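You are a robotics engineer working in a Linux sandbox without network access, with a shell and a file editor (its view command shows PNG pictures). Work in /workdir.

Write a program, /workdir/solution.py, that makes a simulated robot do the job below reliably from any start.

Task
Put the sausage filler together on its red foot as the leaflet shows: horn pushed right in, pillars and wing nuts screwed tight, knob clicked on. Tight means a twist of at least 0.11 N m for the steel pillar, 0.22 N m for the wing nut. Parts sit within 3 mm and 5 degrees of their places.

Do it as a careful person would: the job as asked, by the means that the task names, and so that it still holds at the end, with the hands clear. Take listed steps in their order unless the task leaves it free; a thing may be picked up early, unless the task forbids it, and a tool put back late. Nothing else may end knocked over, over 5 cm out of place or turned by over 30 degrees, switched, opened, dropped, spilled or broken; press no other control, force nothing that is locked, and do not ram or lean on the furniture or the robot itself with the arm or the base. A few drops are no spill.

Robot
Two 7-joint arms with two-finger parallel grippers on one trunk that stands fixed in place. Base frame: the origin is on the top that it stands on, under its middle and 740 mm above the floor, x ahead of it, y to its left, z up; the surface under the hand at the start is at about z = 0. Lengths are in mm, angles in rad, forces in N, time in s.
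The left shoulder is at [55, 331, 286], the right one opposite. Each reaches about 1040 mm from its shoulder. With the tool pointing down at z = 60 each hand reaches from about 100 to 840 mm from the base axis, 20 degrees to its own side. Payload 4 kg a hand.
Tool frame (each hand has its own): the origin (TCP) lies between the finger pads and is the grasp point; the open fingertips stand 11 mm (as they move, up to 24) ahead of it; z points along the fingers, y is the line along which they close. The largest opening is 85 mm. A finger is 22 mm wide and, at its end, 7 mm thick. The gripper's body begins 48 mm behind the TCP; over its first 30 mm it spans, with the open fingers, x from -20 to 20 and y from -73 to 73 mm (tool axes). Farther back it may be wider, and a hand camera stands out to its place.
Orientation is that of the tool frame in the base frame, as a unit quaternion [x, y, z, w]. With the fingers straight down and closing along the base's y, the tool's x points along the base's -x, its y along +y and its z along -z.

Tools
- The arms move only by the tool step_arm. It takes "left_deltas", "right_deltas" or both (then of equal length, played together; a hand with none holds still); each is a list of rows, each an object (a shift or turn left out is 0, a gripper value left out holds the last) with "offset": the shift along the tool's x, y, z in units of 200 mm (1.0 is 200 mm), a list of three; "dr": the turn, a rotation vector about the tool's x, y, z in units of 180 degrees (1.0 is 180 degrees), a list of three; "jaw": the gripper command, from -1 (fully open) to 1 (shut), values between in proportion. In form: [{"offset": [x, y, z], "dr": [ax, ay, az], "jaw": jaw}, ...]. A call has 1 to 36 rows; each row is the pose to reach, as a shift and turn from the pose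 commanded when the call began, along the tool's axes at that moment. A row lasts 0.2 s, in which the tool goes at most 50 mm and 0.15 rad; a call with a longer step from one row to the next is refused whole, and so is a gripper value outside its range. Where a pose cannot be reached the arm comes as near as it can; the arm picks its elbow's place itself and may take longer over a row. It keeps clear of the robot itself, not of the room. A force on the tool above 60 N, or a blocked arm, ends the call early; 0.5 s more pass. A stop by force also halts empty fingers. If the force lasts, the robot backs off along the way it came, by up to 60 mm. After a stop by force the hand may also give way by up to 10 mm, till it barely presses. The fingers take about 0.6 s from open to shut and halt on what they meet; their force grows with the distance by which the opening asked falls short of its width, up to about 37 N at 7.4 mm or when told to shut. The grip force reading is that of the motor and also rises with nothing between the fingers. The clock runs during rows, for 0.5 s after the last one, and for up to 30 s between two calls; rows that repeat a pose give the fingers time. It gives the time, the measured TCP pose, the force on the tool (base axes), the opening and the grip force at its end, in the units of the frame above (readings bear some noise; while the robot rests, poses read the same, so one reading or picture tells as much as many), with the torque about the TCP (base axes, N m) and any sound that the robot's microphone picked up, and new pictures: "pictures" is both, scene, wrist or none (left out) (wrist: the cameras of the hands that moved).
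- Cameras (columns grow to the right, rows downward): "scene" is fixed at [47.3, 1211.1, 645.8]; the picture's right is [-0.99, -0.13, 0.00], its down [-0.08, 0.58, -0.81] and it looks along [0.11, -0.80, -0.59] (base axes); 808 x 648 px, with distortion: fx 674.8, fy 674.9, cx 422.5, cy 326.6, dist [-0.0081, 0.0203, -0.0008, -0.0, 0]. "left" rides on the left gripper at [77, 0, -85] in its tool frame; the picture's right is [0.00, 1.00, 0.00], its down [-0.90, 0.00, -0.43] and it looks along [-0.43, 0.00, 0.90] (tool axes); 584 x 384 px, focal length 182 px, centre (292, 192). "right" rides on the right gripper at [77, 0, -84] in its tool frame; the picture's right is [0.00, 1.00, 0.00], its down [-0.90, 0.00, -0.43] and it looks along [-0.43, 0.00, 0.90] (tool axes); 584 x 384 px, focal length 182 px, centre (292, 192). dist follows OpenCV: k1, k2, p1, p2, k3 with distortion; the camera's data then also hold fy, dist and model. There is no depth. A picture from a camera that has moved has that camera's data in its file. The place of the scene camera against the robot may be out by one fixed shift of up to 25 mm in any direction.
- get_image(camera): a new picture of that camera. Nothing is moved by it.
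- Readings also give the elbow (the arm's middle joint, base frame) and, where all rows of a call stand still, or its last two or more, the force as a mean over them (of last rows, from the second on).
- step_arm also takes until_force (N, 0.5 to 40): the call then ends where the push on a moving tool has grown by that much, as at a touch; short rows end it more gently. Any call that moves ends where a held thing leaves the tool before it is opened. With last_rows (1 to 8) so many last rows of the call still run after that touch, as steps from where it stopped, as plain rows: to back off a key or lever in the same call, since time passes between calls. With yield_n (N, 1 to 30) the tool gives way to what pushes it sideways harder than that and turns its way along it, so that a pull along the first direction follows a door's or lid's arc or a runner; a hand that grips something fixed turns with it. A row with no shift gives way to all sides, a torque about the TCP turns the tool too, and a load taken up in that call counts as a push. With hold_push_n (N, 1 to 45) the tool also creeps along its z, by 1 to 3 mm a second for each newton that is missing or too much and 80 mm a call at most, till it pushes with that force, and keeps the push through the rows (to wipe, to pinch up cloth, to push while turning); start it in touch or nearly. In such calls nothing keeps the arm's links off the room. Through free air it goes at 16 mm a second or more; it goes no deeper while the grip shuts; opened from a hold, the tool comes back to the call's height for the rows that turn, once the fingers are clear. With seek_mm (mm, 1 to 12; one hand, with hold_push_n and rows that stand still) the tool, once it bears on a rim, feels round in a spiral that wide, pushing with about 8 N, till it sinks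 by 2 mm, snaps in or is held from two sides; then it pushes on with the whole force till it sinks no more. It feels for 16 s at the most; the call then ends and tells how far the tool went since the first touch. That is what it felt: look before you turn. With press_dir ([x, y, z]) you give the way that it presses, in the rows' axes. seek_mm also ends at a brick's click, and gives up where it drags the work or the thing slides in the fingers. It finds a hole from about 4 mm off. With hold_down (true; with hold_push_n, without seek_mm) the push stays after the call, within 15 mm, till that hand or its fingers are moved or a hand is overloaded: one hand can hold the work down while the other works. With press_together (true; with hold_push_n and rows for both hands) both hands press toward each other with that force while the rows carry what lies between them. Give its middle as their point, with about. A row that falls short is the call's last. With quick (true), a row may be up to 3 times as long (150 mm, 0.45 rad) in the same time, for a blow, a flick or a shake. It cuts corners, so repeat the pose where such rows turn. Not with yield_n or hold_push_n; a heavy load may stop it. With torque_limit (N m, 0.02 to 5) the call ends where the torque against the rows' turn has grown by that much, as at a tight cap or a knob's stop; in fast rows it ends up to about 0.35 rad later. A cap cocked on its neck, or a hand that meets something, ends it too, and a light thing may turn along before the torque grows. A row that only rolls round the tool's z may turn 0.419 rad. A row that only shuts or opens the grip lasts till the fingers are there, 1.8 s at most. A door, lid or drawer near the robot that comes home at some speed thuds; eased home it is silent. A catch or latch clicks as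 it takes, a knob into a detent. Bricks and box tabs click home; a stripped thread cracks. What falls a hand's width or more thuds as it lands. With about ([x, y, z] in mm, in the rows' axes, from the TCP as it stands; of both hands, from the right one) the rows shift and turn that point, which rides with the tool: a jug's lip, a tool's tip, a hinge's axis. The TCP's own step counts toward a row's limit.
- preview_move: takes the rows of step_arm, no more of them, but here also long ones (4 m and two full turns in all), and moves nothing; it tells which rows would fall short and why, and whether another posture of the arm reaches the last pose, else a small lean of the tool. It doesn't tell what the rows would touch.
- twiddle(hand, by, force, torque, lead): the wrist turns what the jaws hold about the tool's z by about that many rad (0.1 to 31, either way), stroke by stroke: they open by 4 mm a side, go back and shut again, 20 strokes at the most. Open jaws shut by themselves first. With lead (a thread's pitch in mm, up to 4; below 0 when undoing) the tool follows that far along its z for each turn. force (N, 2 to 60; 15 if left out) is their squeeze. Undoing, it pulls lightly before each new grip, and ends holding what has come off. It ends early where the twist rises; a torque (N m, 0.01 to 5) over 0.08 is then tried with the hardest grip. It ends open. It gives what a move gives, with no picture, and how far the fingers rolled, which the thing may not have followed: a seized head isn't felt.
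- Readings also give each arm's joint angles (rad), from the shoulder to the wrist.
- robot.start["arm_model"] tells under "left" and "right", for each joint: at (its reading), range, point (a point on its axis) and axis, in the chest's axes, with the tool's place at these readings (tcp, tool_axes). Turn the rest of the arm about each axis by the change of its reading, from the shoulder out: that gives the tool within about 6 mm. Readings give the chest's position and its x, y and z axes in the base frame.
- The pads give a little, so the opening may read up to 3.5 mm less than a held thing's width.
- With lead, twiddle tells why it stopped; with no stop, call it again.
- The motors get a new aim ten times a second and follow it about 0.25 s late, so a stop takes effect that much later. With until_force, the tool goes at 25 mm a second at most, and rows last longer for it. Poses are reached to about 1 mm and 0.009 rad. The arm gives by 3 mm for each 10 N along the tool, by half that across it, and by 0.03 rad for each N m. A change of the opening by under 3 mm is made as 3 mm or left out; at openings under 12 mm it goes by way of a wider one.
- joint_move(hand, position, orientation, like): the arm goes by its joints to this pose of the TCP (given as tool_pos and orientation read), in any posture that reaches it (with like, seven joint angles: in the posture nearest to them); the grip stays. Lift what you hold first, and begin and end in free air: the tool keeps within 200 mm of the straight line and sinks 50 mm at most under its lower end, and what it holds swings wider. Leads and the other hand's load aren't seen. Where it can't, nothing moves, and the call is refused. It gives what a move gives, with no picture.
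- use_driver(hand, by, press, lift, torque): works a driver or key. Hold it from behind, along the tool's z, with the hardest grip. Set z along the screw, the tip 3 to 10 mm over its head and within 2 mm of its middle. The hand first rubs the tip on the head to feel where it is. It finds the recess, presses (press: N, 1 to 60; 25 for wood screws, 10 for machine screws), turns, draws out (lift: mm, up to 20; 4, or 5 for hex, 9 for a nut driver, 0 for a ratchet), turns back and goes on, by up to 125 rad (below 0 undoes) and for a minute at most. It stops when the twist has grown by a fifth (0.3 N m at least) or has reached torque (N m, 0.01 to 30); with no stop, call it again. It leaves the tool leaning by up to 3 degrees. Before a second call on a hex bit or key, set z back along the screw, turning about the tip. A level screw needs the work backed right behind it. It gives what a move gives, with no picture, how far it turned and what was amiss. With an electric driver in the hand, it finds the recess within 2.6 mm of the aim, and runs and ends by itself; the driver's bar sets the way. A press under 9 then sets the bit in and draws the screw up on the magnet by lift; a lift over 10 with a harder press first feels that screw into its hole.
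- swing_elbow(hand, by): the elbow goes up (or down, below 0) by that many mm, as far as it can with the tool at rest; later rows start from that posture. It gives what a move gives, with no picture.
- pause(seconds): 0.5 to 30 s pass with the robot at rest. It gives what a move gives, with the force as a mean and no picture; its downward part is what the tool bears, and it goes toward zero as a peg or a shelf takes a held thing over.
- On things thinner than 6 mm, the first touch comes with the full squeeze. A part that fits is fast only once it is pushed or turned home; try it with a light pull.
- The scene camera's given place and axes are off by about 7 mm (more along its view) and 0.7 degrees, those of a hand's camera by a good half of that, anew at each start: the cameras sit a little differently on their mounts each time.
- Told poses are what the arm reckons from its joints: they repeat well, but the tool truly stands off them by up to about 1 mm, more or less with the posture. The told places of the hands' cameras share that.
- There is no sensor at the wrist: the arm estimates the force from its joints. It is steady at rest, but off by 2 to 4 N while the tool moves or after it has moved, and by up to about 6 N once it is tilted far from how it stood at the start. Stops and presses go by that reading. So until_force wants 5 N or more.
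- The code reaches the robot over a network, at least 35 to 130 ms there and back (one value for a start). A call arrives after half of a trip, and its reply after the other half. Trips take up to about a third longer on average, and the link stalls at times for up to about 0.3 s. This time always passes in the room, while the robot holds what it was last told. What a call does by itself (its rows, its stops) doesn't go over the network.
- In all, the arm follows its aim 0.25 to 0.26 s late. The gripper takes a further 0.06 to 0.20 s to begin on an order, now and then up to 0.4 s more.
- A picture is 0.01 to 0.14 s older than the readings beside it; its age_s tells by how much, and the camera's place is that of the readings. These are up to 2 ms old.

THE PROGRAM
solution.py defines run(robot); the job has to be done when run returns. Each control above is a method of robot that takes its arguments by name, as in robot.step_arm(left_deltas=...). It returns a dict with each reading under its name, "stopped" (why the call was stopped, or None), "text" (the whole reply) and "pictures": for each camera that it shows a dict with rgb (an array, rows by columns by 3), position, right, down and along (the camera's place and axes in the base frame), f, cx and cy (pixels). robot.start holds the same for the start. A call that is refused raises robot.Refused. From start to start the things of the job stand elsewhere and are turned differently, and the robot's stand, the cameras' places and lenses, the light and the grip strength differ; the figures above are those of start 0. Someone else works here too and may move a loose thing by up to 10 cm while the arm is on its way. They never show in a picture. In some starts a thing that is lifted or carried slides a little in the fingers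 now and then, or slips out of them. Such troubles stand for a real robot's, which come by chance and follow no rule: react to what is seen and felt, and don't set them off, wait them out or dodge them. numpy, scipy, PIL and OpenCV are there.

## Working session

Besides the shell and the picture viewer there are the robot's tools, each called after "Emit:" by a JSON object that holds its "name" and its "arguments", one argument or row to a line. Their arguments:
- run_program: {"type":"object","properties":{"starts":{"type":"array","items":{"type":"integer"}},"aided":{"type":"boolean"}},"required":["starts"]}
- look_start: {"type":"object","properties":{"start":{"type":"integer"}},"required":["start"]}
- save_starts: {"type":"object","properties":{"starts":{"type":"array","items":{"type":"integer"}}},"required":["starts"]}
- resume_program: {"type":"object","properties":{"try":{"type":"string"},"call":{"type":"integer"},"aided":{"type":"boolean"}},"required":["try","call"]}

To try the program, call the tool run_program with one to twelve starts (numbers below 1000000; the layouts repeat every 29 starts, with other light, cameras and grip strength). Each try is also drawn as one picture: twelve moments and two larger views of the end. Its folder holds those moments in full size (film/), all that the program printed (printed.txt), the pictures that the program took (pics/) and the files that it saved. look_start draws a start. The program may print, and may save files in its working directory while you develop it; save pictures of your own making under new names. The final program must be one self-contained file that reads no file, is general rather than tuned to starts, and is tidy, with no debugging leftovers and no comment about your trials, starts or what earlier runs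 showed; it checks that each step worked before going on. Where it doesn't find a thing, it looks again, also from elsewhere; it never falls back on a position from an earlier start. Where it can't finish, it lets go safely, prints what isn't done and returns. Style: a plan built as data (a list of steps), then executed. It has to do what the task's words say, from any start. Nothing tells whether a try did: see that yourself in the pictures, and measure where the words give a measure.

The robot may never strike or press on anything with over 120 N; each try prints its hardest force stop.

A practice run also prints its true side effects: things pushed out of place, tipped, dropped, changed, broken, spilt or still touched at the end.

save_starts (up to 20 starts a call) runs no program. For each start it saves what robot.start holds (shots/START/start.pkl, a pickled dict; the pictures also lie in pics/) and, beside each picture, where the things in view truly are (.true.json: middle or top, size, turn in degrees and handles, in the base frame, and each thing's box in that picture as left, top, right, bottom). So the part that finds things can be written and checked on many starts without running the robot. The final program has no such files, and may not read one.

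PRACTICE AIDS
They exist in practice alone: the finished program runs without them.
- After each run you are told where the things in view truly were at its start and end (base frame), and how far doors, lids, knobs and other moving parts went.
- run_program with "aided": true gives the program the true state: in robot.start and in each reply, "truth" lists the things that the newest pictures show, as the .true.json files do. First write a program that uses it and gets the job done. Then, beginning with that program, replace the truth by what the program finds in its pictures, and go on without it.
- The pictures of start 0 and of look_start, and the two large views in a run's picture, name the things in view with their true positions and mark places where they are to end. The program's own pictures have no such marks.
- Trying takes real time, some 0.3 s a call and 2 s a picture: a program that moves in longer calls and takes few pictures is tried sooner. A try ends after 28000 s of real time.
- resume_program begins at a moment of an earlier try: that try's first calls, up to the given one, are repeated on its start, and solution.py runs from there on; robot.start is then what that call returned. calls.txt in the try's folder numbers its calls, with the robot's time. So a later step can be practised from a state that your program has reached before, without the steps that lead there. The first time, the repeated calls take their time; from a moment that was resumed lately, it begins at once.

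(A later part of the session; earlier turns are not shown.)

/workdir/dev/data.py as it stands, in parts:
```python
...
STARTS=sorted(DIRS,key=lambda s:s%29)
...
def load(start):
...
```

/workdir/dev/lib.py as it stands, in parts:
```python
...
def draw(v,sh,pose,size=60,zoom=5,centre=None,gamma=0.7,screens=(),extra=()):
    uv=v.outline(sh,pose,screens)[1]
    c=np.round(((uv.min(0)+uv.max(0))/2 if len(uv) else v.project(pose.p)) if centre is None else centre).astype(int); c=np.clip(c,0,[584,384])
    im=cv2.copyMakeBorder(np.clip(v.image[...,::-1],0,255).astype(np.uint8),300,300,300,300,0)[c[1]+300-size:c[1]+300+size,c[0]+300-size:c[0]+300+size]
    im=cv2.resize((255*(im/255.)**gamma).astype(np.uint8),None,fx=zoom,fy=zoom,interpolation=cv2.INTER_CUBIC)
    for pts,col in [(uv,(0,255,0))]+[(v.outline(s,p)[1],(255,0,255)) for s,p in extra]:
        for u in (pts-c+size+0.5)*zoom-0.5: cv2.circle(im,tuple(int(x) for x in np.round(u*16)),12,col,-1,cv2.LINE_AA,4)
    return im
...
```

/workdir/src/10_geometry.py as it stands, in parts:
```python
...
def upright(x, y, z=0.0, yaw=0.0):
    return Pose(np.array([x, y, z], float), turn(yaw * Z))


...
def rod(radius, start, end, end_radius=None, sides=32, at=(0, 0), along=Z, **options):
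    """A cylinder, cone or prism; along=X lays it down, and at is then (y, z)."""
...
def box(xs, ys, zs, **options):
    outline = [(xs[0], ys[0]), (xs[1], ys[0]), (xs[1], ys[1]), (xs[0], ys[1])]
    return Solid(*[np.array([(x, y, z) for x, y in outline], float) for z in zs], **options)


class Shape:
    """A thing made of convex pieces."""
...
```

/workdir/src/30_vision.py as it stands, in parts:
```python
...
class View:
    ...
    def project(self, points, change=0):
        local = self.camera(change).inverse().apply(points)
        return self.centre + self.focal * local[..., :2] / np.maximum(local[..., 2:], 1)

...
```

```bash
cd /workdir; cat src/70_job.py src/90_plan.py
```

```text
# ------------------------------------------------------------------ moving about

LOOKING_HEIGHT = 185.0
HELD_FAST = np.array([2, 0.3, 0.4, 0.005, 0.03, 0.02])
HELD_LOOSELY = np.array([5, 0.3, 5, 0.005, 0.2, 0.02])


@dataclass
class Cargo:
    """A part in the fingers, with its pose in the tool's axes."""

    part: Part
    grip: Grip
    held: Pose


class Hands:
    """Looks, takes and carries, with one arm at a time while the other waits at the side."""

    def __init__(self, rig, bench):
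        self.rig, self.bench = rig, bench
        self.arm = self.cargo = None
        self.feet = {}

    def free_level(self, poses):
        """The lowest height at which the hand and what it holds pass freely at all these poses."""
        points = hand_points(round(self.arm.opening))
        if self.cargo:
            points = np.vstack([points, self.cargo.held.apply(self.cargo.part.kind.shape.edges[:, :3])])
        else:
            points = np.vstack([points, hand_points(WIDEST)])
        room = self.bench.room(self.cargo and self.cargo.part)
        placed = [(pose.p[2], pose.apply(points)) for pose in poses]
        return min(HIGH + 20, max(z + max(room.overlap(at, 20) + 20, 45 - at[:, 2].min()) for z, at in placed))

    def rise(self, level=0):
        level = max(level, self.free_level([self.arm.pose]))
        if self.arm.pose.p[2] < level - 2:
            self.arm.move(self.arm.pose.at_height(level))

    def fly_over(self, goal, opening=None):
        """Go to the pose, or as low over it as is free."""
        arm, gates = self.arm, (in_the_open(self.arm.pose), in_the_open(goal))
        path = line(arm.pose, gates[0]) + arm.arc(*gates) + line(gates[1], goal)
        level = self.free_level(path)
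        self.rise(level)
        heights = np.linspace(arm.pose.p[2], max(goal.p[2], level), len(path))
        path = [pose.at_height(z) for pose, z in zip(path, heights)]
        arm.preview(path)
        arm.travel(path, opening)

    def descend(self, goal):
        """Go straight down to the pose, on guard for a touch."""
        if self.arm.feel(goal.moved(4 * Z), 9, pace=5):
            raise Trouble(f"something is in the way at {self.arm.pose.p.round()}")
        self.arm.move(goal)

    def climb(self):
        perch = self.arm.perch(self.arm.pose.p)
        self.fly_over(perch.nudged(np.r_[0, 0, 0, np.clip(self.arm.roll, -2.4, 2.4) * Z]), WIDEST)

    def park(self, arm):
        arm.swing(arm.perch(arm.shoulder + 430 * heading(0.95 * arm.outward)).moved(40 * Z))

    def swing(self, arm, goal):
        """Bring this empty hand to a high pose."""
        if self.arm:
            self.climb()
        if self.arm not in (None, arm):
            self.park(self.arm)
        self.arm = arm
        arm.swing(goal)

    def sweep(self, arm, shift):
        """Pictures from a zigzag along this arm's half of the table."""
        views = []
        for k, y in enumerate(np.arange(-30, 900, 60)):
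            station = Pose(np.array([310 + shift + 25 * (-1) ** k, arm.outward * y, HIGH + 10]),
                           pointing_down(arm.outward * PI / 2, -max(0, y - 600) / 600))
            if k % 10:
                arm.move(station)
            else:
                self.swing(arm, station)
            views.append(arm.look())
        return views

    def circle(self, arm, point):
        """Pictures from four sides, with the hand as low over the point as is safe."""
        perch = arm.perch(point)
        poses = [perch.nudged(np.r_[0, 0, 0, roll * Z]) for roll in (-2.3, -0.8, 0.8, 2.3)]
        self.swing(arm, poses[0])
        self.descend(poses[0].at_height(max(LOOKING_HEIGHT, self.free_level(poses))))
        views = [arm.look()]
        for _ in poses[1:]:
            arm.spin(4.6 / 3)
            views.append(arm.look())
        return views

    def take(self, move):
        arm, part, pinch = move.arm, move.part, move.grip.pinch
        self.fly_over((move.start @ move.grip.tool).moved(45 * Z), WIDEST)
        part.pose = move.start
        self.bench.confirm(part, [arm.look()])
        if part.lost or length(part.pose.p - move.start.p) > 8:
            raise Trouble(f"the {part.kind.name} is not where it was")
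        tool = part.pose @ move.grip.tool
        arm.move(tool.at_height(arm.pose.p[2]), pinch.opening)
        self.descend(tool)
        arm.grip(pinch.squeeze)
        if abs(arm.opening - pinch.width) > 3:
            raise Trouble(f"the grip on the {part.kind.name} reads {arm.opening} mm")
        meant, actual = move.grip.tool.inverse(), arm.pose.inverse() @ part.pose
        slide = (actual.apply(pinch.point) - meant.apply(pinch.point)) * (1, 0, 1)
        held = meant.nudged(np.r_[slide, turn_of(actual.R @ meant.R.T) * Y], np.array(pinch.point))
        self.cargo = Cargo(part, move.grip, held)

    def see_cargo(self):
        """Find how the part sits in the fingers, in which it may have slid; tells whether it is there."""
        view, cargo = self.arm.look(), self.cargo
        guesses = [(0, HELD_FAST)] + [(drop, HELD_LOOSELY) for drop in (0, 5, 10)]
        fits = [fit(cargo.part.kind.shape, (view.tool @ cargo.held).moved(-drop * Z), [view], spread,
                    (4, 3, 2, 1.5, 1.5), view.tool.R, cargo.grip.pinch.point) for drop, spread in guesses]
        best = max(fits, key=lambda found: found.support + 0.06 * (found is fits[0]))
        if best.support < SEEN:
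            return False
        cargo.held = view.tool.inverse() @ best.pose
        return True

    def bring(self, pose):
        """Carry the part over this pose, and down till it hangs just above it."""
        self.fly_over(pose.moved(20 * Z) @ self.cargo.held.inverse())
        self.descend(pose.moved(14 * Z) @ self.cargo.held.inverse())
        if not self.see_cargo():
            raise Trouble(f"the {self.cargo.part.kind.name} does not show in the fingers")

    def let_go(self, pose):
        self.arm.grip(self.cargo.grip.pinch.opening)
        self.cargo.part.pose, self.cargo = pose, None

    def set_down(self, pose):
        self.bring(pose)
        self.arm.move(pose.moved(8 * Z) @ self.cargo.held.inverse())
        self.arm.feel(pose.moved(-2 * Z) @ self.cargo.held.inverse(), 5)
        self.let_go(pose)


# ------------------------------------------------------------------ fitting

PITCH = 1.25
ATTEMPTS = 6
HOPS = ([(0, 0, yaw) for yaw in (0.012, -0.012)]
        + [(*(radius * heading(2 * PI * k / count))[:2], 0) for radius, count in ((1.2, 6), (2.4, 10)) for k in range(count)]
        + [(0, 0, yaw) for yaw in (0.024, -0.024)])
ON_SEAT = np.array([1.5, 1.5, 3, 0.03, 0.03, 0.3])


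class Job(Hands):
    def __init__(self, robot, plan):
        rig = Rig(robot)
        posts = [(arm.shoulder, 50) for arm in rig.arms] + [(rig.readings["chest position"], 56)]
        super().__init__(rig, Bench([step.kind for step in plan], posts))
        self.plan, self.planner = plan, None

    def get_bearings(self):
        """Find the foot, true up the hands' cameras on it, find the parts and chart all else."""
        bench, foot = self.bench, self.bench.foot
        for arm in self.rig.arms:
            self.park(arm)
        for shift in (0, -40, 40):
            sweeps = {arm: self.sweep(arm, shift) for arm in self.rig.arms}
            views = sum(sweeps.values(), [])
            bench.search(Overview(views, (310, 0), (200, 760)), [foot], fallen=False)
            if not foot.lost:
                break
        else:
            raise Trouble("the foot is not to be seen")
        for arm in reversed(self.rig.arms):
            if foot.distance(arm.shoulder) < 600:
                near = [view for view in sweeps[arm] if foot.distance(view.camera().p) < 200]
                foot.pose = self.feet[arm] = fit(FOOT, foot.pose, self.circle(arm, foot.pose.p) + near, ON_TABLE,
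                                                 (12, 8, 6, 4, 3, 2, 1.5, 1.5), lens=arm.lens).pose
        bench.search(self.kit_overview(views), bench.parts, fallen=False)
        bench.chart([relief(view, (before, after)) for sweep in sweeps.values()
                     for before, view, after in zip(sweep, sweep[1:], sweep[2:]) if foot.distance(view.camera().p) < 620])
        assembly = [(KINDS[step.kind].shape, foot.pose @ step.seat.moved(k * step.entry * step.out))
                    for step in self.plan for k in (0, 1)]
        self.planner = Planner(bench, list(self.feet), assembly)

    def kit_overview(self, views):
        foot = self.bench.foot
        return Overview([view for view in views if foot.distance(view.camera().p) < 620], (280, foot.pose.p[1]), (300, 450))

    def look_round(self, point):
        """Check the things near the point, and look there for those that are lost."""
        arm = min(self.feet, key=lambda arm: length((arm.perch(point).p - point)[:2]) + 20 * (arm is not self.arm))
        views = self.circle(arm, point)
        for part in self.bench.known():
            if not part.fitted and part is not self.bench.foot and part.distance(point) < 150:
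                self.bench.confirm(part, views)
        self.bench.search(Overview(views, point, (230, 230)), self.bench.parts, fallen=True)

    def recover(self):
        """After trouble: put down what the hand holds, and look where things have gone."""
        place = self.arm.pose.p
        if self.cargo and abs(self.arm.opening - self.cargo.grip.pinch.width) < 3 and self.see_cargo():
            self.set_down(self.planner.spot_for(self.arm, self.cargo))
        elif self.cargo:
            self.cargo.part.lost = True
            self.let_go(self.arm.pose @ self.cargo.held)
        else:
            self.arm.grip(max(self.arm.opening, min(self.arm.opening + 12, 40)))
        self.look_round(place)
        for part in self.bench.parts:
            if part.lost and part.pose and part.distance(place) > 100:
                self.look_round(part.middle)
            part.pose = None if part.lost else part.pose

    def find(self, name):
        """Make sure that a loose part of this kind is known, if need be by sweeping the table anew."""
        for shift in (-40, 40, None):
            if any(part.kind.name == name for part in self.bench.loose()):
                return
            if shift:
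                views = sum((self.sweep(arm, shift) for arm in self.feet), [])
                self.bench.search(Overview(views, (300, self.bench.foot.pose.p[1]), (360, 700)), self.bench.parts, fallen=True)
        raise Trouble(f"no loose {name} is to be seen")

    def review(self, move):
        """Look from above whether the tall parts near the way still stand where they did."""
        self.swing(move.arm, move.arm.perch((move.part.middle + move.end.p) / 2))
        view = move.arm.look()
        for part in self.bench.loose():
            corners = part.pose.apply(part.kind.shape.corners)
            if corners[:, 2].max() > 40 and part.distance(view.camera().p) < 260 and view.shows(corners).mean() > 0.9:
                self.bench.confirm(part, [view])
                if part.lost:
                    raise Trouble(f"the {part.kind.name} is not where it was")

    def insert(self, step, seat):
        """Feel the part into its seat, and step aside a little wherever it catches."""
        arm, out, across = self.arm, self.feet[self.arm].R @ step.out, self.feet[self.arm].R[:, 1]
        self.bring(seat.moved(step.entry * out))
        to_tool = self.cargo.held.inverse()
        if step.threaded and -to_tool.R[2, 2] < np.cos(0.1):
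            raise Trouble(f"the {step.kind} sits askew in the fingers")
        aim, centre, gap, hops = seat, seat, step.entry, iter(HOPS)
        arm.move(aim.moved(gap * out + 8 * Z) @ to_tool)
        while True:
            for lift in (4, 0):
                arm.move(aim.moved(gap * out + lift * (Z if gap == step.entry else out)) @ to_tool)
            arm.feel(aim.moved(-3 * out) @ to_tool, step.force)
            short = ((arm.pose @ self.cargo.held).p - seat.p) @ out
            if short < step.proud and (not step.threaded or self.catch_thread()):
                return
            if short < gap - 12:
                centre, hops = aim, iter(HOPS)
            gap, hop = min(step.entry, max(short, step.proud) + 4), next(hops, None)
            arm.move(arm.pose.moved((gap + 4 - short if hop else step.entry - short) * out))
            if not hop:
                raise Trouble(f"the {step.kind} does not go in")
            aim = centre.nudged(np.r_[hop[0] * across + hop[1] * np.cross(across, out), hop[2] * out])

    def catch_thread(self):
        """Give the part its first half turn under a light push; tells whether it then holds a pull."""
        arm, foot_of_part = self.arm, self.cargo.held.p
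        arm.play(line(arm.pose, arm.pose.nudged(np.r_[0, 0, 0, -CATCH_TURN * Z], foot_of_part), about=foot_of_part), hold_push_n=8)
        pressed = arm.pose
        arm.feel(pressed.moved(7 * Z), 18, pace=1.5)
        return arm.pose.p[2] < pressed.p[2] + 2.5

    def tighten_pillar(self, part, grip):
        self.arm.move(Pose((part.pose @ grip.tool).p + 3 * Z, pointing_down(self.arm.pose.yaw)))
        for _ in range(5):
            reply = self.rig.call("twiddle", hand=self.arm.side, by=28, force=20, torque=0.3, lead=PITCH)
            if "rose to the torque" in reply["text"] and reply["fingers rolled"] < 0.06:
                return
        raise Trouble("the pillar does not come tight")

    def tighten_nut(self, part, grip):
        """Half turns with a wide new grip for each, till the wings force the fingers apart, which takes 0.4 N m."""
        arm = self.arm
        for stroke in range(14):
            arm.grip(48)
            arm.spin(PI * round((PI / 2 - arm.roll) / PI))
            arm.move(Pose((part.pose @ grip.tool).p + max(0, 5 - stroke * PITCH / 2) * Z, pointing_down(arm.pose.yaw)))
            arm.grip(0)
            snug, end, wary = arm.opening, arm.roll - PI, stroke > 7
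            while arm.roll > end + 0.06:
                wary |= arm.spin(-0.12 if wary else end - arm.roll, torque_limit=0.45)
                if arm.opening > snug + 0.8:
                    part.pose = upright(*part.pose.p, arm.pose.yaw)
                    return arm.grip(grip.pinch.opening)
        raise Trouble("the wing nut does not come tight")

    def press_knob(self, part, _):
        arm = self.arm
        self.rise()
        arm.grip(0)
        self.descend(Pose(part.pose.apply(KNOB.corners.max(0) * Z) + (fingertip(0) + 5) * Z, pointing_down(arm.pose.yaw)))
        for push in (12, 24, 36, 45):
            arm.play([arm.pose] * 6, hold_push_n=push)
            if self.rig.snaps:
                return
        raise Trouble("the knob does not click")

    def check_seat(self, part):
        """See that the part is where it belongs, from a second set of places if the first leaves doubt."""
        self.rise(self.arm.pose.p[2] + 30)
        self.arm.grip(WIDEST)
        spread = ON_SEAT * (1, 1, 1, 1, 1, not part.kind.is_round(part.pose))
        for look in (lambda: [self.arm.look()], lambda: self.circle(self.arm, part.middle)):
            seen = fit(part.kind.shape, part.pose, look(), spread, about=part.kind.shape.middle, screens=self.bench.screens(part))
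            if seen.support > SEEN and length(seen.pose.apply(part.kind.shape.middle) - part.middle) < 3:
                return
        raise Trouble(f"the {part.kind.name} does not show in its place")

    def carry_out(self, step):
        """Make the next move for this step; tells whether it was the one that fits the part."""
        self.find(step.kind)
        move = self.planner.next_move(step)
        self.review(move)
        self.planner.setbacks[move.part, move.arm, id(move.grip)] += 0.5
        self.rig.snaps = 0
        self.take(move)
        if not move.fits:
            self.set_down(move.end)
            return False
        seat = self.feet[self.arm] @ self.bench.foot.pose.inverse() @ move.end
        self.insert(step, seat)
        self.let_go(upright(*seat.p, (self.arm.pose @ self.cargo.held).yaw))
        move.part.fitted = True
        try:
            if step.secure:
                step.secure(self, move.part, move.grip)
            self.check_seat(move.part)
        except Trouble:
            move.part.fitted, move.part.lost = False, True
            raise
        return True

    def do(self, step):
        troubles, upset = 0, False
        for _ in range(3 * ATTEMPTS):
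            try:
                if upset:
                    self.recover()
                    upset = False
                if self.carry_out(step):
                    return
            except Trouble as trouble:
                print(f"{step.kind}: {trouble}")
                troubles, upset = troubles + 1, True
                if troubles == ATTEMPTS:
                    break
        raise Trouble(f"the {step.kind} could not be fitted")

    def withdraw(self):
        """Put down whatever the hand still holds, and take it out of the way."""
        with suppress(Trouble):
            if self.cargo:
                self.arm.feel(self.arm.pose.at_height(0), 5, pace=5)
                self.let_go(self.arm.pose @ self.cargo.held)
        with suppress(Trouble):
            if self.arm:
                self.climb()
# ------------------------------------------------------------------ the plan

# A step: the kind of part and its seat on the foot; how far out it is lined up and how far out it may stop when
# it is in; the push that feels it in; the way out; whether it goes on a thread; and what makes it fast.
Step = namedtuple("Step", "kind seat entry proud force out threaded secure", defaults=[6, Z, False, None])

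PLAN = [
    Step("horn", upright(-89, 0, 21.5), 34, 2.5, force=8, out=-X),
    *[Step("pillar", upright(0, y, BOSS_TOP), 13, 6, threaded=True, secure=Job.tighten_pillar) for y in (-STUD_SPAN, STUD_SPAN)],
    Step("ring", upright(0, 0, SHOULDER), 26, 18.3),
    Step("barrel", upright(0, 0, 63), 18, 3, force=9),
    Step("piston", upright(0, 0, SPIGOT_TOP), 84, 3),
    Step("crossbar", upright(0, 0, 154, PI / 2), 58, 3),
    *[Step("nut", upright(0, y, 168), 12, 8.5, threaded=True, secure=Job.tighten_nut) for y in (-STUD_SPAN, STUD_SPAN)],
    Step("buffer", upright(0, 0, 168), 44, 3),
    Step("knob", upright(0, 0, 193), 19, 5, secure=Job.press_knob),
]


def run(robot):
    job, left = Job(robot, PLAN), list(PLAN)
    try:
        job.get_bearings()
        while left:
            job.do(left[0])
            print(f"{left.pop(0).kind}: done")
    except Trouble as trouble:
        print(f"Stopped, as {trouble}. Not done: {', '.join(step.kind for step in left)}.")
    job.withdraw()
```

```bash
cd /workdir; cat dev/spy.py dev/xlib.py dev/x3.py dev/lib.py dev/bench2.py dev/bench3.py dev/data.py dev/build.py | head -400
```

```text
# ---- dev only ----
import pickle as _pk, time as _tm
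class Spy:
    def __init__(s,robot):
        s._r=robot; s.start=robot.start; s.Refused=robot.Refused; s.n=0; s.truth=robot.start.get('truth'); s.log=open('spy.txt','w'); s.t0=_tm.time()
        _pk.dump(robot.start,open('start.pkl','wb'))
    def __getattr__(s,name):
        f=getattr(s._r,name)
        def g(**kw):
            s.n+=1
            try: r=f(**kw)
            except s.Refused as e:
                print(s.n,name,'REFUSED',e,file=s.log,flush=True); raise
            if r.get('truth'): s.truth=r['truth']
            h=kw.get('hand') or kw.get('camera') or ('left' if 'left_deltas' in kw else 'right')
            std=('t:','left_','right_','chest','truth')
            extra=' | '.join(l for l in r['text'].split('\n') if not l.startswith(std) and 'joints allow' not in l)
            opts={k:(len(v) if k.endswith('deltas') else v) for k,v in kw.items()}
            rd=' '.join(f"{k}={r.get(h+'_'+kk)}" for k,kk in (('p','tool_pos'),('F','ft_force'),('T','wrist_torque'),('w','width'),('g','gripper_force'))) if h+'_tool_pos' in r else ''
            q=r.get(h+'_joint angles')
            print(s.n,r.get('t'),name,opts,rd,'q='+','.join(f'{x:.2f}' for x in q) if q else '',extra,file=s.log,flush=True)
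            if r.get('pictures'): _pk.dump(r,open(f'r{s.n:04d}.pkl','wb'))
            return r
        return g
def say(*a):
    print(*a); print('   #',*a,file=_SPY.log,flush=True)
np.set_printoptions(precision=2,suppress=True,linewidth=200)

def true(name,k=0):
    return [t for t in _SPY.truth if name in t['name']][k]
def tp(name,k=0,z=0,dyaw=0):
    t=true(name,k); return upright(*t['centre'][:2],z,np.radians(t['yaw']+dyaw))
def tell(arm,name):
    arm.look(); say('TRUE',[(t['centre'],t['yaw'],t['tilt'],t['foot_top_z']) for t in _SPY.truth if name in t['name']])
def fly(arm,goal,z=270,opening=None):
    s=arm.pose; up=s.at_height(max(z,s.p[2])); over=goal.at_height(max(z,goal.p[2]))
    P=line(s,up)+arm.arc(up,over,arm.roll)+line(over,goal)
    r=arm.play(P,opening); 
    if r['stopped'] or length(arm.pose.p-goal.p)>6: say('FLY short',arm.pose.p-goal.p,r['stopped'])
def settle(arm,goal,lead=4):
    arm.move(goal.moved(2*lead*Z)); arm.move(goal.moved(lead*Z)); arm.move(goal)
    say('settle err',arm.pose.p-goal.p,turn_of(arm.pose.R@goal.R.T)*1000)
def calibrate(arm,foot):
    views=[]
    az=bearing(foot.p-arm.shoulder)
    fly(arm,Pose(foot.p+190*Z,pointing_down(az+PI-2.3)),opening=85)
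    for k in (-2.3,-0.8,0.8,2.3):
        arm.play(arm.arc(arm.pose,Pose(foot.p+150*Z,pointing_down(az+PI+k)),arm.roll)); views.append(arm.look())
    f=fit(FOOT,foot,views,ON_TABLE,reaches=(8,6,4,3,2,1.5,1.5),lens=arm.lens)
    say('foot',f.pose.p,np.degrees(f.pose.yaw),f.support,'lens',arm.lens.error*[1,1,1,1e3,1e3,1e3]); return f.pose
def begin(robot):
    global _SPY
    _SPY=Spy(robot); say('keys',[k for k in robot.start if not k.startswith(('left','right'))]); return Rig(_SPY)

def inhand(arm,shape,held,about,spread=(3,0.3,0.5,0.005,0.05,0.02)):
    v=arm.look(); f=fit(shape,v.tool@held,[v],spread,axes=v.tool.R,about=about,reaches=(4,3,2,1.5,1.5)); h2=v.tool.inverse()@f.pose
    say('held',held.p,'->',h2.p,turn_of(h2.R@held.R.T)*1000,f.support); return h2
def pick(arm,shape,pose,yaw,z,opening,width,spread=ON_TABLE,off=(0,0),shut=0,dz=60):
    G=lambda q: Pose(q.apply((*off,z)),pointing_down(q.yaw+yaw))
    fly(arm,G(pose).moved(dz*Z),opening=85)
    v=arm.look(); f=fit(shape,pose,[v],spread); say('found',pose.p,'->',f.pose.p,np.degrees(f.pose.yaw),f.support); pose=f.pose
    arm.grip(opening); settle(arm,G(pose)); arm.grip(shut); held=arm.pose.inverse()@pose; say('w',arm.opening)
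    held=Pose(held.p-held.apply((*off,z))*Y,held.R)
    return held
def put(arm,name,shape,held,seat,above,about,z=290,force=6,off=(0,0,0),rot=0,look=True):
    fly(arm,(seat.moved((above+25)*Z))@held.inverse(),z=z); tell(arm,name)
    if look: held=inhand(arm,shape,held,about)
    seat=seat.moved(np.array(off,float))
    settle(arm,(seat.moved(above*Z))@held.inverse()); tell(arm,name)
    r=arm.move((seat.moved(-3*Z))@held.inverse(),shift=2,until_force=force); say('DOWN',bool(r['stopped']),(arm.pose@held).p-seat.p,arm.reading('ft_force')); tell(arm,name)
    return held
def screw(arm,torque,force=20):
    for _ in range(4):
        r=arm.rig.call('twiddle',hand=arm.side,by=28,force=force,torque=torque,lead=1.25)
        if r['stopped'] or 'stopped:' in r['text']: break
def resume35(robot):
    rig=begin(robot); L,R=rig.arms; L.look(); L.lens.error=np.array([-5.69,0.97,-2.19,6.73e-3,-5.38e-3,-0.95e-3])
    return rig,L,upright(310.3,69.9,0,-0.003)
def spin(arm,by,step=0.2,**o):
    n=int(abs(by)/step+0.999); s=arm.pose
    return arm.play([Pose(s.p,s.R@turn(by*(k+1)/n*Z)) for k in range(n)],**o)
def run(robot):
    rig=begin(robot); L,R=rig.arms; job=Job(_SPY,PLAN); rig=job.rig; L,R=rig.arms
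    job.park(L); job.park(R)
    L.swing(L.perch(np.array([230,-150,0.])))
    for x,y in ((160,-175),(120,-175),(91,-175),(60,-175),(40,-175)):
        for z in (200,120,30):
            g=Pose(np.array([x,y,z],float),pointing_down(np.radians(124)))
            r=rig.call('preview_move',**L.rows(line(L.pose,g.at_height(L.pose.p[2]),100,1)+line(g.at_height(L.pose.p[2]),g,50)))
            say(x,y,z,L.joints(g),r['text'][:300])
    for x in (160,120,91):
        g=Pose(np.array([x,-175,200.]),pointing_down(np.radians(124)))
        L.play(line(L.pose,g),until_force=10); say(L.pose.p,L.reading('joint angles'),L.reading('elbow'),L.reading('ft_force'))
    L.play(line(L.pose,g.at_height(70)),until_force=10); say(L.pose.p,L.reading('joint angles'),L.reading('elbow'),L.reading('ft_force'))
    L.look(); rig.call('get_image',camera='scene')
import sys,os,glob,pickle,json
exec(''.join(open(f).read()+'\n' for f in sorted(glob.glob('/workdir/src/*.py'))))
from sheet import sheet
np.set_printoptions(precision=2,suppress=True,linewidth=200)
def draw(v,sh,pose,size=60,zoom=5,centre=None,gamma=0.7,screens=(),extra=()):
    uv=v.outline(sh,pose,screens)[1]
    c=np.round(((uv.min(0)+uv.max(0))/2 if len(uv) else v.project(pose.p)) if centre is None else centre).astype(int); c=np.clip(c,0,[584,384])
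    im=cv2.copyMakeBorder(np.clip(v.image[...,::-1],0,255).astype(np.uint8),300,300,300,300,0)[c[1]+300-size:c[1]+300+size,c[0]+300-size:c[0]+300+size]
    im=cv2.resize((255*(im/255.)**gamma).astype(np.uint8),None,fx=zoom,fy=zoom,interpolation=cv2.INTER_CUBIC)
    for pts,col in [(uv,(0,255,0))]+[(v.outline(s,p)[1],(255,0,255)) for s,p in extra]:
        for u in (pts-c+size+0.5)*zoom-0.5: cv2.circle(im,tuple(int(x) for x in np.round(u*16)),12,col,-1,cv2.LINE_AA,4)
    return im
def run_dir(n): return glob.glob(f'/workdir/runs/{n:03d}_*')[0]
def reply(n,k): return pickle.load(open(f'{run_dir(n)}/r{k:04d}.pkl','rb'))
def crop(n,k,box=(192,100,392,280),zoom=3,gamma=0.7):
    p=list(reply(n,k)['pictures'].values())[0]; im=p['rgb'][box[1]:box[3],box[0]:box[2],::-1]
    im=cv2.resize((255*(im/255.)**gamma).astype(np.uint8),None,fx=zoom,fy=zoom,interpolation=cv2.INTER_CUBIC)
    cv2.putText(im,str(k),(5,20),0,0.6,(0,255,0),2); return im
# offline: planner on cached benches
from bench1 import *
def restore(s):
    P,pts,TA,top=pickle.load(open(f'out/bench{s}.pkl','rb')); job=mkjob(s); b=job.bench
    for part,(n,p) in zip(b.parts,P): part.pose,part.lost=Pose(*p),False
    b.chart(pts); return job,TA,top
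def mapimg(job,top):
    H=job.bench.room().heights; xs,ys=(-50,700),(-800,1050)
    h=H[int((xs[0]+300)/2):int((xs[1]+300)/2),int((ys[0]+1300)/2):int((ys[1]+1300)/2)][::-1,::-1]
    O=job.bench.others.heights[int((xs[0]+300)/2):int((xs[1]+300)/2),int((ys[0]+1300)/2):int((ys[1]+1300)/2)][::-1,::-1]
    im=top.copy(); col=cv2.applyColorMap(np.clip(O,0,255).astype(np.uint8),cv2.COLORMAP_JET); im[O>0]=(0.3*im+0.7*col)[O>0]
    c=int((1050-job.bench.foot.pose.p[1])/2); c=np.clip(c,290,925-290); return im[:,c-290:c+290]
if __name__=='__main__':
    ims=[mapimg(*restore(int(s))[::2]) for s in sys.argv[1:]]
    cv2.imwrite('out/a.png',np.vstack([np.hstack(ims[k:k+2]) for k in range(0,len(ims),2)]))
from bench2 import *
def planner(job):
    b=job.bench; foot=b.foot
    arms=[a for a in job.rig.arms if foot.distance(a.shoulder)<600]
    assembly=[(KINDS[st.kind].shape,foot.pose@st.seat.moved(k*st.entry*st.out)) for st in PLAN for k in (0,1)]
    return Planner(b,arms,assembly)
def dry(job,pl,steps):
    out=[]
    for st in steps:
        for _ in range(5):
            try: m=pl.next_move(st)
            except Trouble as e: out.append(f'!!{st.kind}:{e}'); return out
            room=job.bench.room(m.part,extra=job.bench.posts)
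            e1=pl.effort(m.arm,m.grip,m.start,room); e2=pl.effort(m.arm,m.grip,m.end,room,st if m.fits else None)
            if not m.fits or e1>0.7 or e2>1.1: out.append(f"{'' if m.fits else 'SHIFT '}{m.part.kind.name}/{m.arm.side[0]}{round(np.degrees(m.grip.tilt)) or ''} {e1:.1f}+{e2:.1f}"+('' if m.fits else f' {m.start.p[:2].round()}->{m.end.p[:2].round()}'))
            m.part.pose=m.end; m.part.fitted=m.fits
            if m.fits: break
        else: out.append('!!loop'); return out
    return out
if __name__=='__main__':
  for s in STARTS[int(sys.argv[1]):int(sys.argv[2])]:
    job,TA,top=restore(s); pl=planner(job); t0=time.time()
    print(s%29,[a.side[0] for a in pl.arms],'; '.join(dry(job,pl,PLAN)),f't={time.time()-t0:.0f}',flush=True)
from lib import *
DIRS={}
for d in sorted(glob.glob('/workdir/runs/03[0-4]_start*')): DIRS[int(d.split('start')[1])]=d
STARTS=sorted(DIRS,key=lambda s:s%29)
MOUNT=Pose(np.array([77,0,-85.]),Rotation.from_matrix(np.c_[[0,1,0],[-0.902,0,-0.431],[-0.431,0,0.902]]).as_matrix())
def view_of(p,lens,opening=85):
    cam=Pose(np.array(p['position'],float),Rotation.from_matrix(np.c_[p['right'],p['down'],p['along']]).as_matrix())
    return View(p,lens,cam@MOUNT.inverse(),opening)
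def load(start):
    lenses={'left':Lens(),'right':Lens()}; views={'left':[],'right':[]}; T={}
    for f in sorted(glob.glob(DIRS[start]+'/r*.pkl')):
        r=pickle.load(open(f,'rb'))
        for side,p in r['pictures'].items(): views[side].append(view_of(p,lenses[side]))
        for t in r['truth']: T[(t['name'],round(t['centre'][0]/8),round(t['centre'][1]/8))]=t
    out=[]
    for t in T.values():
        if not any(t['name']==o['name'] and length(np.subtract(t['centre'],o['centre']))<5 for o in out): out.append(t)
    return views,out
def ortho(views,z,xs=(-50,700),ys=(-800,1050),step=2.):
    gx,gy=np.meshgrid(np.arange(*xs,step),np.arange(*ys,step),indexing='ij'); G=np.dstack([gx,gy,0*gx+z])
    best=np.full(gx.shape,1e9); im=np.zeros(gx.shape+(3,),np.float32)
    for v in views:
        px=v.project(G); d=length(G[...,:2]-v.camera().p[:2]); ok=(px[...,0]>0)&(px[...,0]<583)&(px[...,1]>0)&((px[...,1]<220)|((px[...,1]<320)&(abs(px[...,0]-292)<60)))&(d<best)
        im[ok]=v.sample(v.image,px)[ok]; best[ok]=d[ok]
    return np.ascontiguousarray(np.clip(im,0,255).astype(np.uint8)[::-1,::-1,::-1])
import sys,glob
# build.py [extra files...]  -> solution.py ; without extras: the clean program
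parts=[open(f).read().strip('\n') for f in sorted(glob.glob('/workdir/src/*.py'))]
txt='\n\n\n'.join(parts)+'\n'
for f in sys.argv[1:]: txt+=open(f).read()
open('/workdir/solution.py','w').write(txt)
compile(txt,'solution.py','exec')
```

View /workdir/start0/pics/000_scene.png

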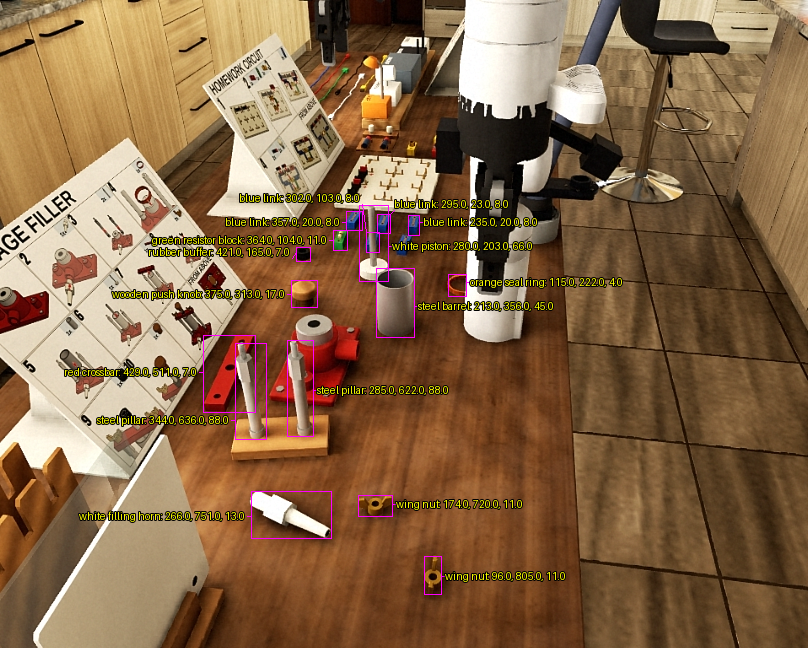

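```bash
cd /workdir/dev; cat bench1.py; ls ../runs/035_start44 ../runs/035_start44/pics | head -30; python3 -c "
from data import *
print([(s,s%29) for s in STARTS])
"
```

```text
# offline: find parts + stereo from recorded surveys, cache result
from det2 import *
class Rb: pass
def mkjob(s):
    r=Rb(); r.start=pickle.load(open(DIRS[s]+'/start.pkl','rb')); return Job(r,PLAN)
if __name__=='__main__':
  for s in STARTS[int(sys.argv[1]):int(sys.argv[2])]:
    t0=time.time(); V,T=load(s); vs=V['left']+V['right']; TA=T; T=[t for t in T if t['name'] in NAME]
    job=mkjob(s); b=job.bench
    b.search(Overview(vs,(310,0),(200,760)),[b.foot],False); t1=time.time()
    for side in V:
        for t in T:
            if NAME[t['name']] in ('crossbar','piston','ring'):
                k=KINDS[NAME[t['name']]]; p=upright(*t['centre'][:2],0,np.radians(t['yaw'])); n=[v for v in V[side] if abs(v.camera().p[1]-p.p[1])<200]
                if len(n)>3: fit(k.shape,p,n,np.array([.3,.3,0,0,0,.01]),(3,3,2,1.5),lens=n[0].lens)
    b.confirm(b.foot,vs); t2=time.time()
    b.search(job.kit_overview(vs),b.parts,False); t3=time.time()
    pts=([relief(v,(a,c)) for sw in V.values() for a,v,c in zip(sw,sw[1:],sw[2:]) if b.foot.distance(v.camera().p)<620]); t4=time.time()
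    bad=[]
    for p in b.parts[1:]:
        e=[length((p.middle-t['centre'])*(1,1,p.kind.name!='block')) for t in T if NAME[t['name']]==p.kind.name and not p.lost]
        if p.lost or (e and min(e)>3): bad.append((p.kind.name,None if p.lost else round(float(min(e)),1)))
    print(s,s%29,'foot',b.foot.pose.p[:2],round(b.foot.pose.yaw,2),'bad',bad,'t',np.diff([t0,t1,t2,t3,t4]).round(),len(pts),flush=True)
    pickle.dump(([(p.kind.name,None if p.lost else tuple(p.pose)) for p in b.parts],pts,TA,ortho(vs,10)),open(f'out/bench{s}.pkl','wb'))
../runs/035_start44:
calls.txt
film
film.png
pics
printed.txt
r0023.pkl
r0024.pkl
solution.py
spy.txt
start.pkl

../runs/035_start44/pics:
000_left.json
000_left.png
000_right.json
000_right.png
000_scene.json
000_scene.png
028_left.json
028_left.png
029_scene.json
029_scene.png
[(29, 0), (30, 1), (31, 2), (32, 3), (33, 4), (34, 5), (64, 6), (36, 7), (37, 8), (38, 9), (39, 10), (40, 11), (41, 12), (42, 13), (43, 14), (44, 15), (45, 16), (46, 17), (47, 18), (48, 19), (49, 20), (50, 21), (51, 22), (52, 23), (53, 24), (54, 25), (55, 26), (56, 27)]
```

```bash
cd /workdir/dev; cat > t3.py <<'E'
from data import *
MAST=Shape(rod(20,0,280),rod(52,0,20),box((-85,85),(-20,20),(70,90)))
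ims=[]
for s in (50,30,49):
    V,T=load(s)
    for v in [V['left'][0],V['left'][3],V['right'][2]]:
        ims.append(draw(v,MAST,upright(0,0),size=85,zoom=3,centre=v.project(np.array([50,0,50.])),gamma=0.55))
cv2.imwrite('out/a.png',np.vstack([np.hstack(ims[k:k+3]) for k in (0,3,6)]))
E
python3 t3.py
```

```text
(no output)
```

View /workdir/dev/out/a.png

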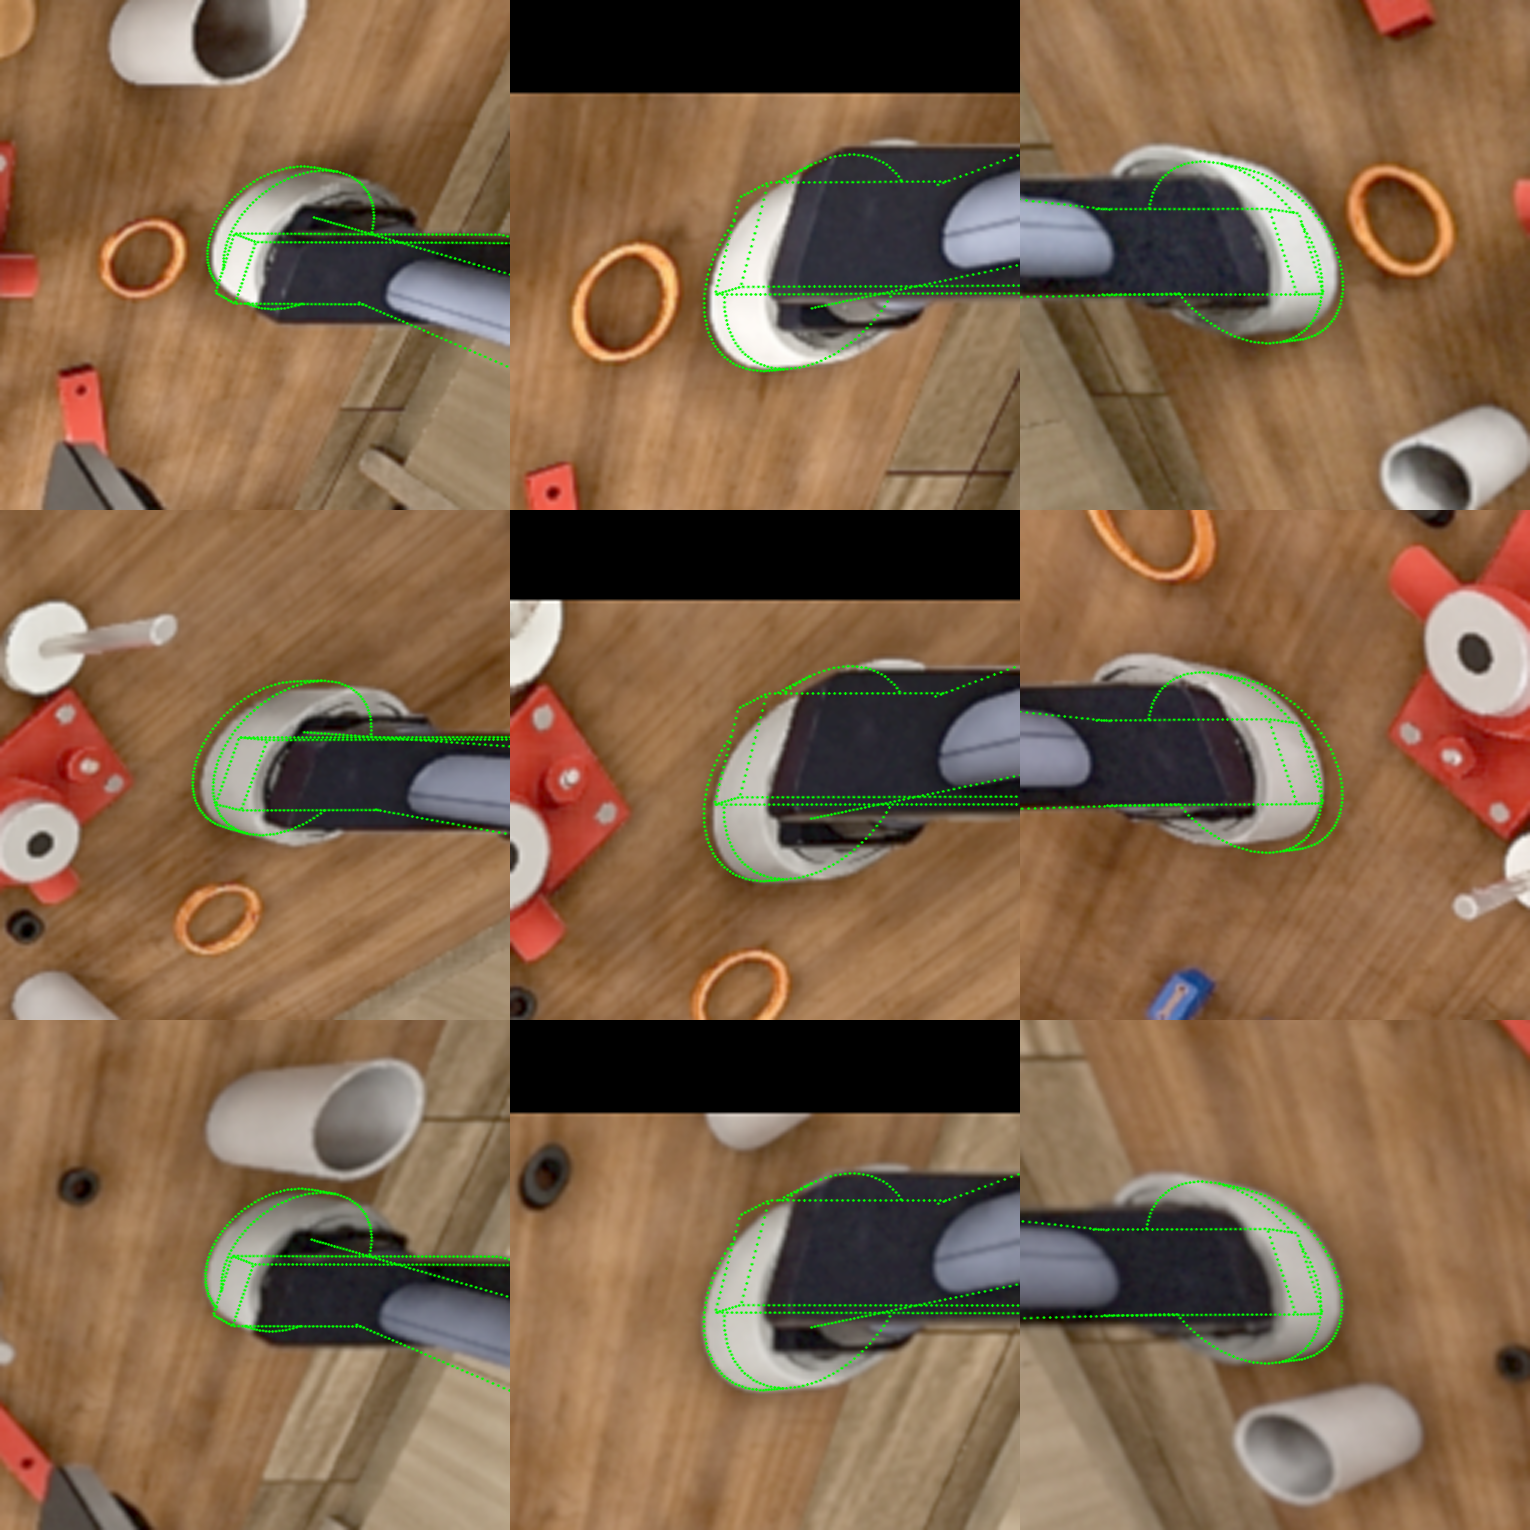

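```bash
cd /workdir/dev; cat > t3.py <<'E'
from data import *
from scipy.optimize import least_squares
V,T=load(50)
vs=[V['left'][0],V['left'][3],V['right'][2]]
def pix(v,u,col):
    c=np.round(v.project(np.array([50,0,50.]))); return (np.array(u)-[510*col,0]+0.5)/3-0.5+c-85
def tri(obs):
    r=least_squares(lambda p: np.concatenate([vs[k].project(p)-pix(vs[k],u,k) for k,u in obs]),[50,0,80.]); return r.x,r.fun
print(tri([(0,(272,322)),(1,(775,295)),(2,(1215,180))]))
print(tri([(0,(292,222)),(1,(820,150)),(2,(1270,290))]))
print('pole',tri([(0,(387,292)),(1,(943,230)),(2,(1113,245))]))
E
python3 t3.py; cd ..; python3 -c "
import cv2
a=cv2.imread('runs/035_start44/pics/029_scene.png'); cv2.imwrite('dev/out/a.png',a)"
```

```text
(array([ 75.92,  27.47, 107.69]), array([-2.6 ,  1.11,  1.6 ,  1.  , -0.4 ,  1.94]))
(array([ 69.06, -27.59,  94.57]), array([-0.01,  3.04, -1.09,  2.07, -1.34,  6.51]))
pole (array([ 15.54,   2.36, 110.48]), array([-0.77, -1.13, -0.83, -0.41, -1.58,  0.05]))
```

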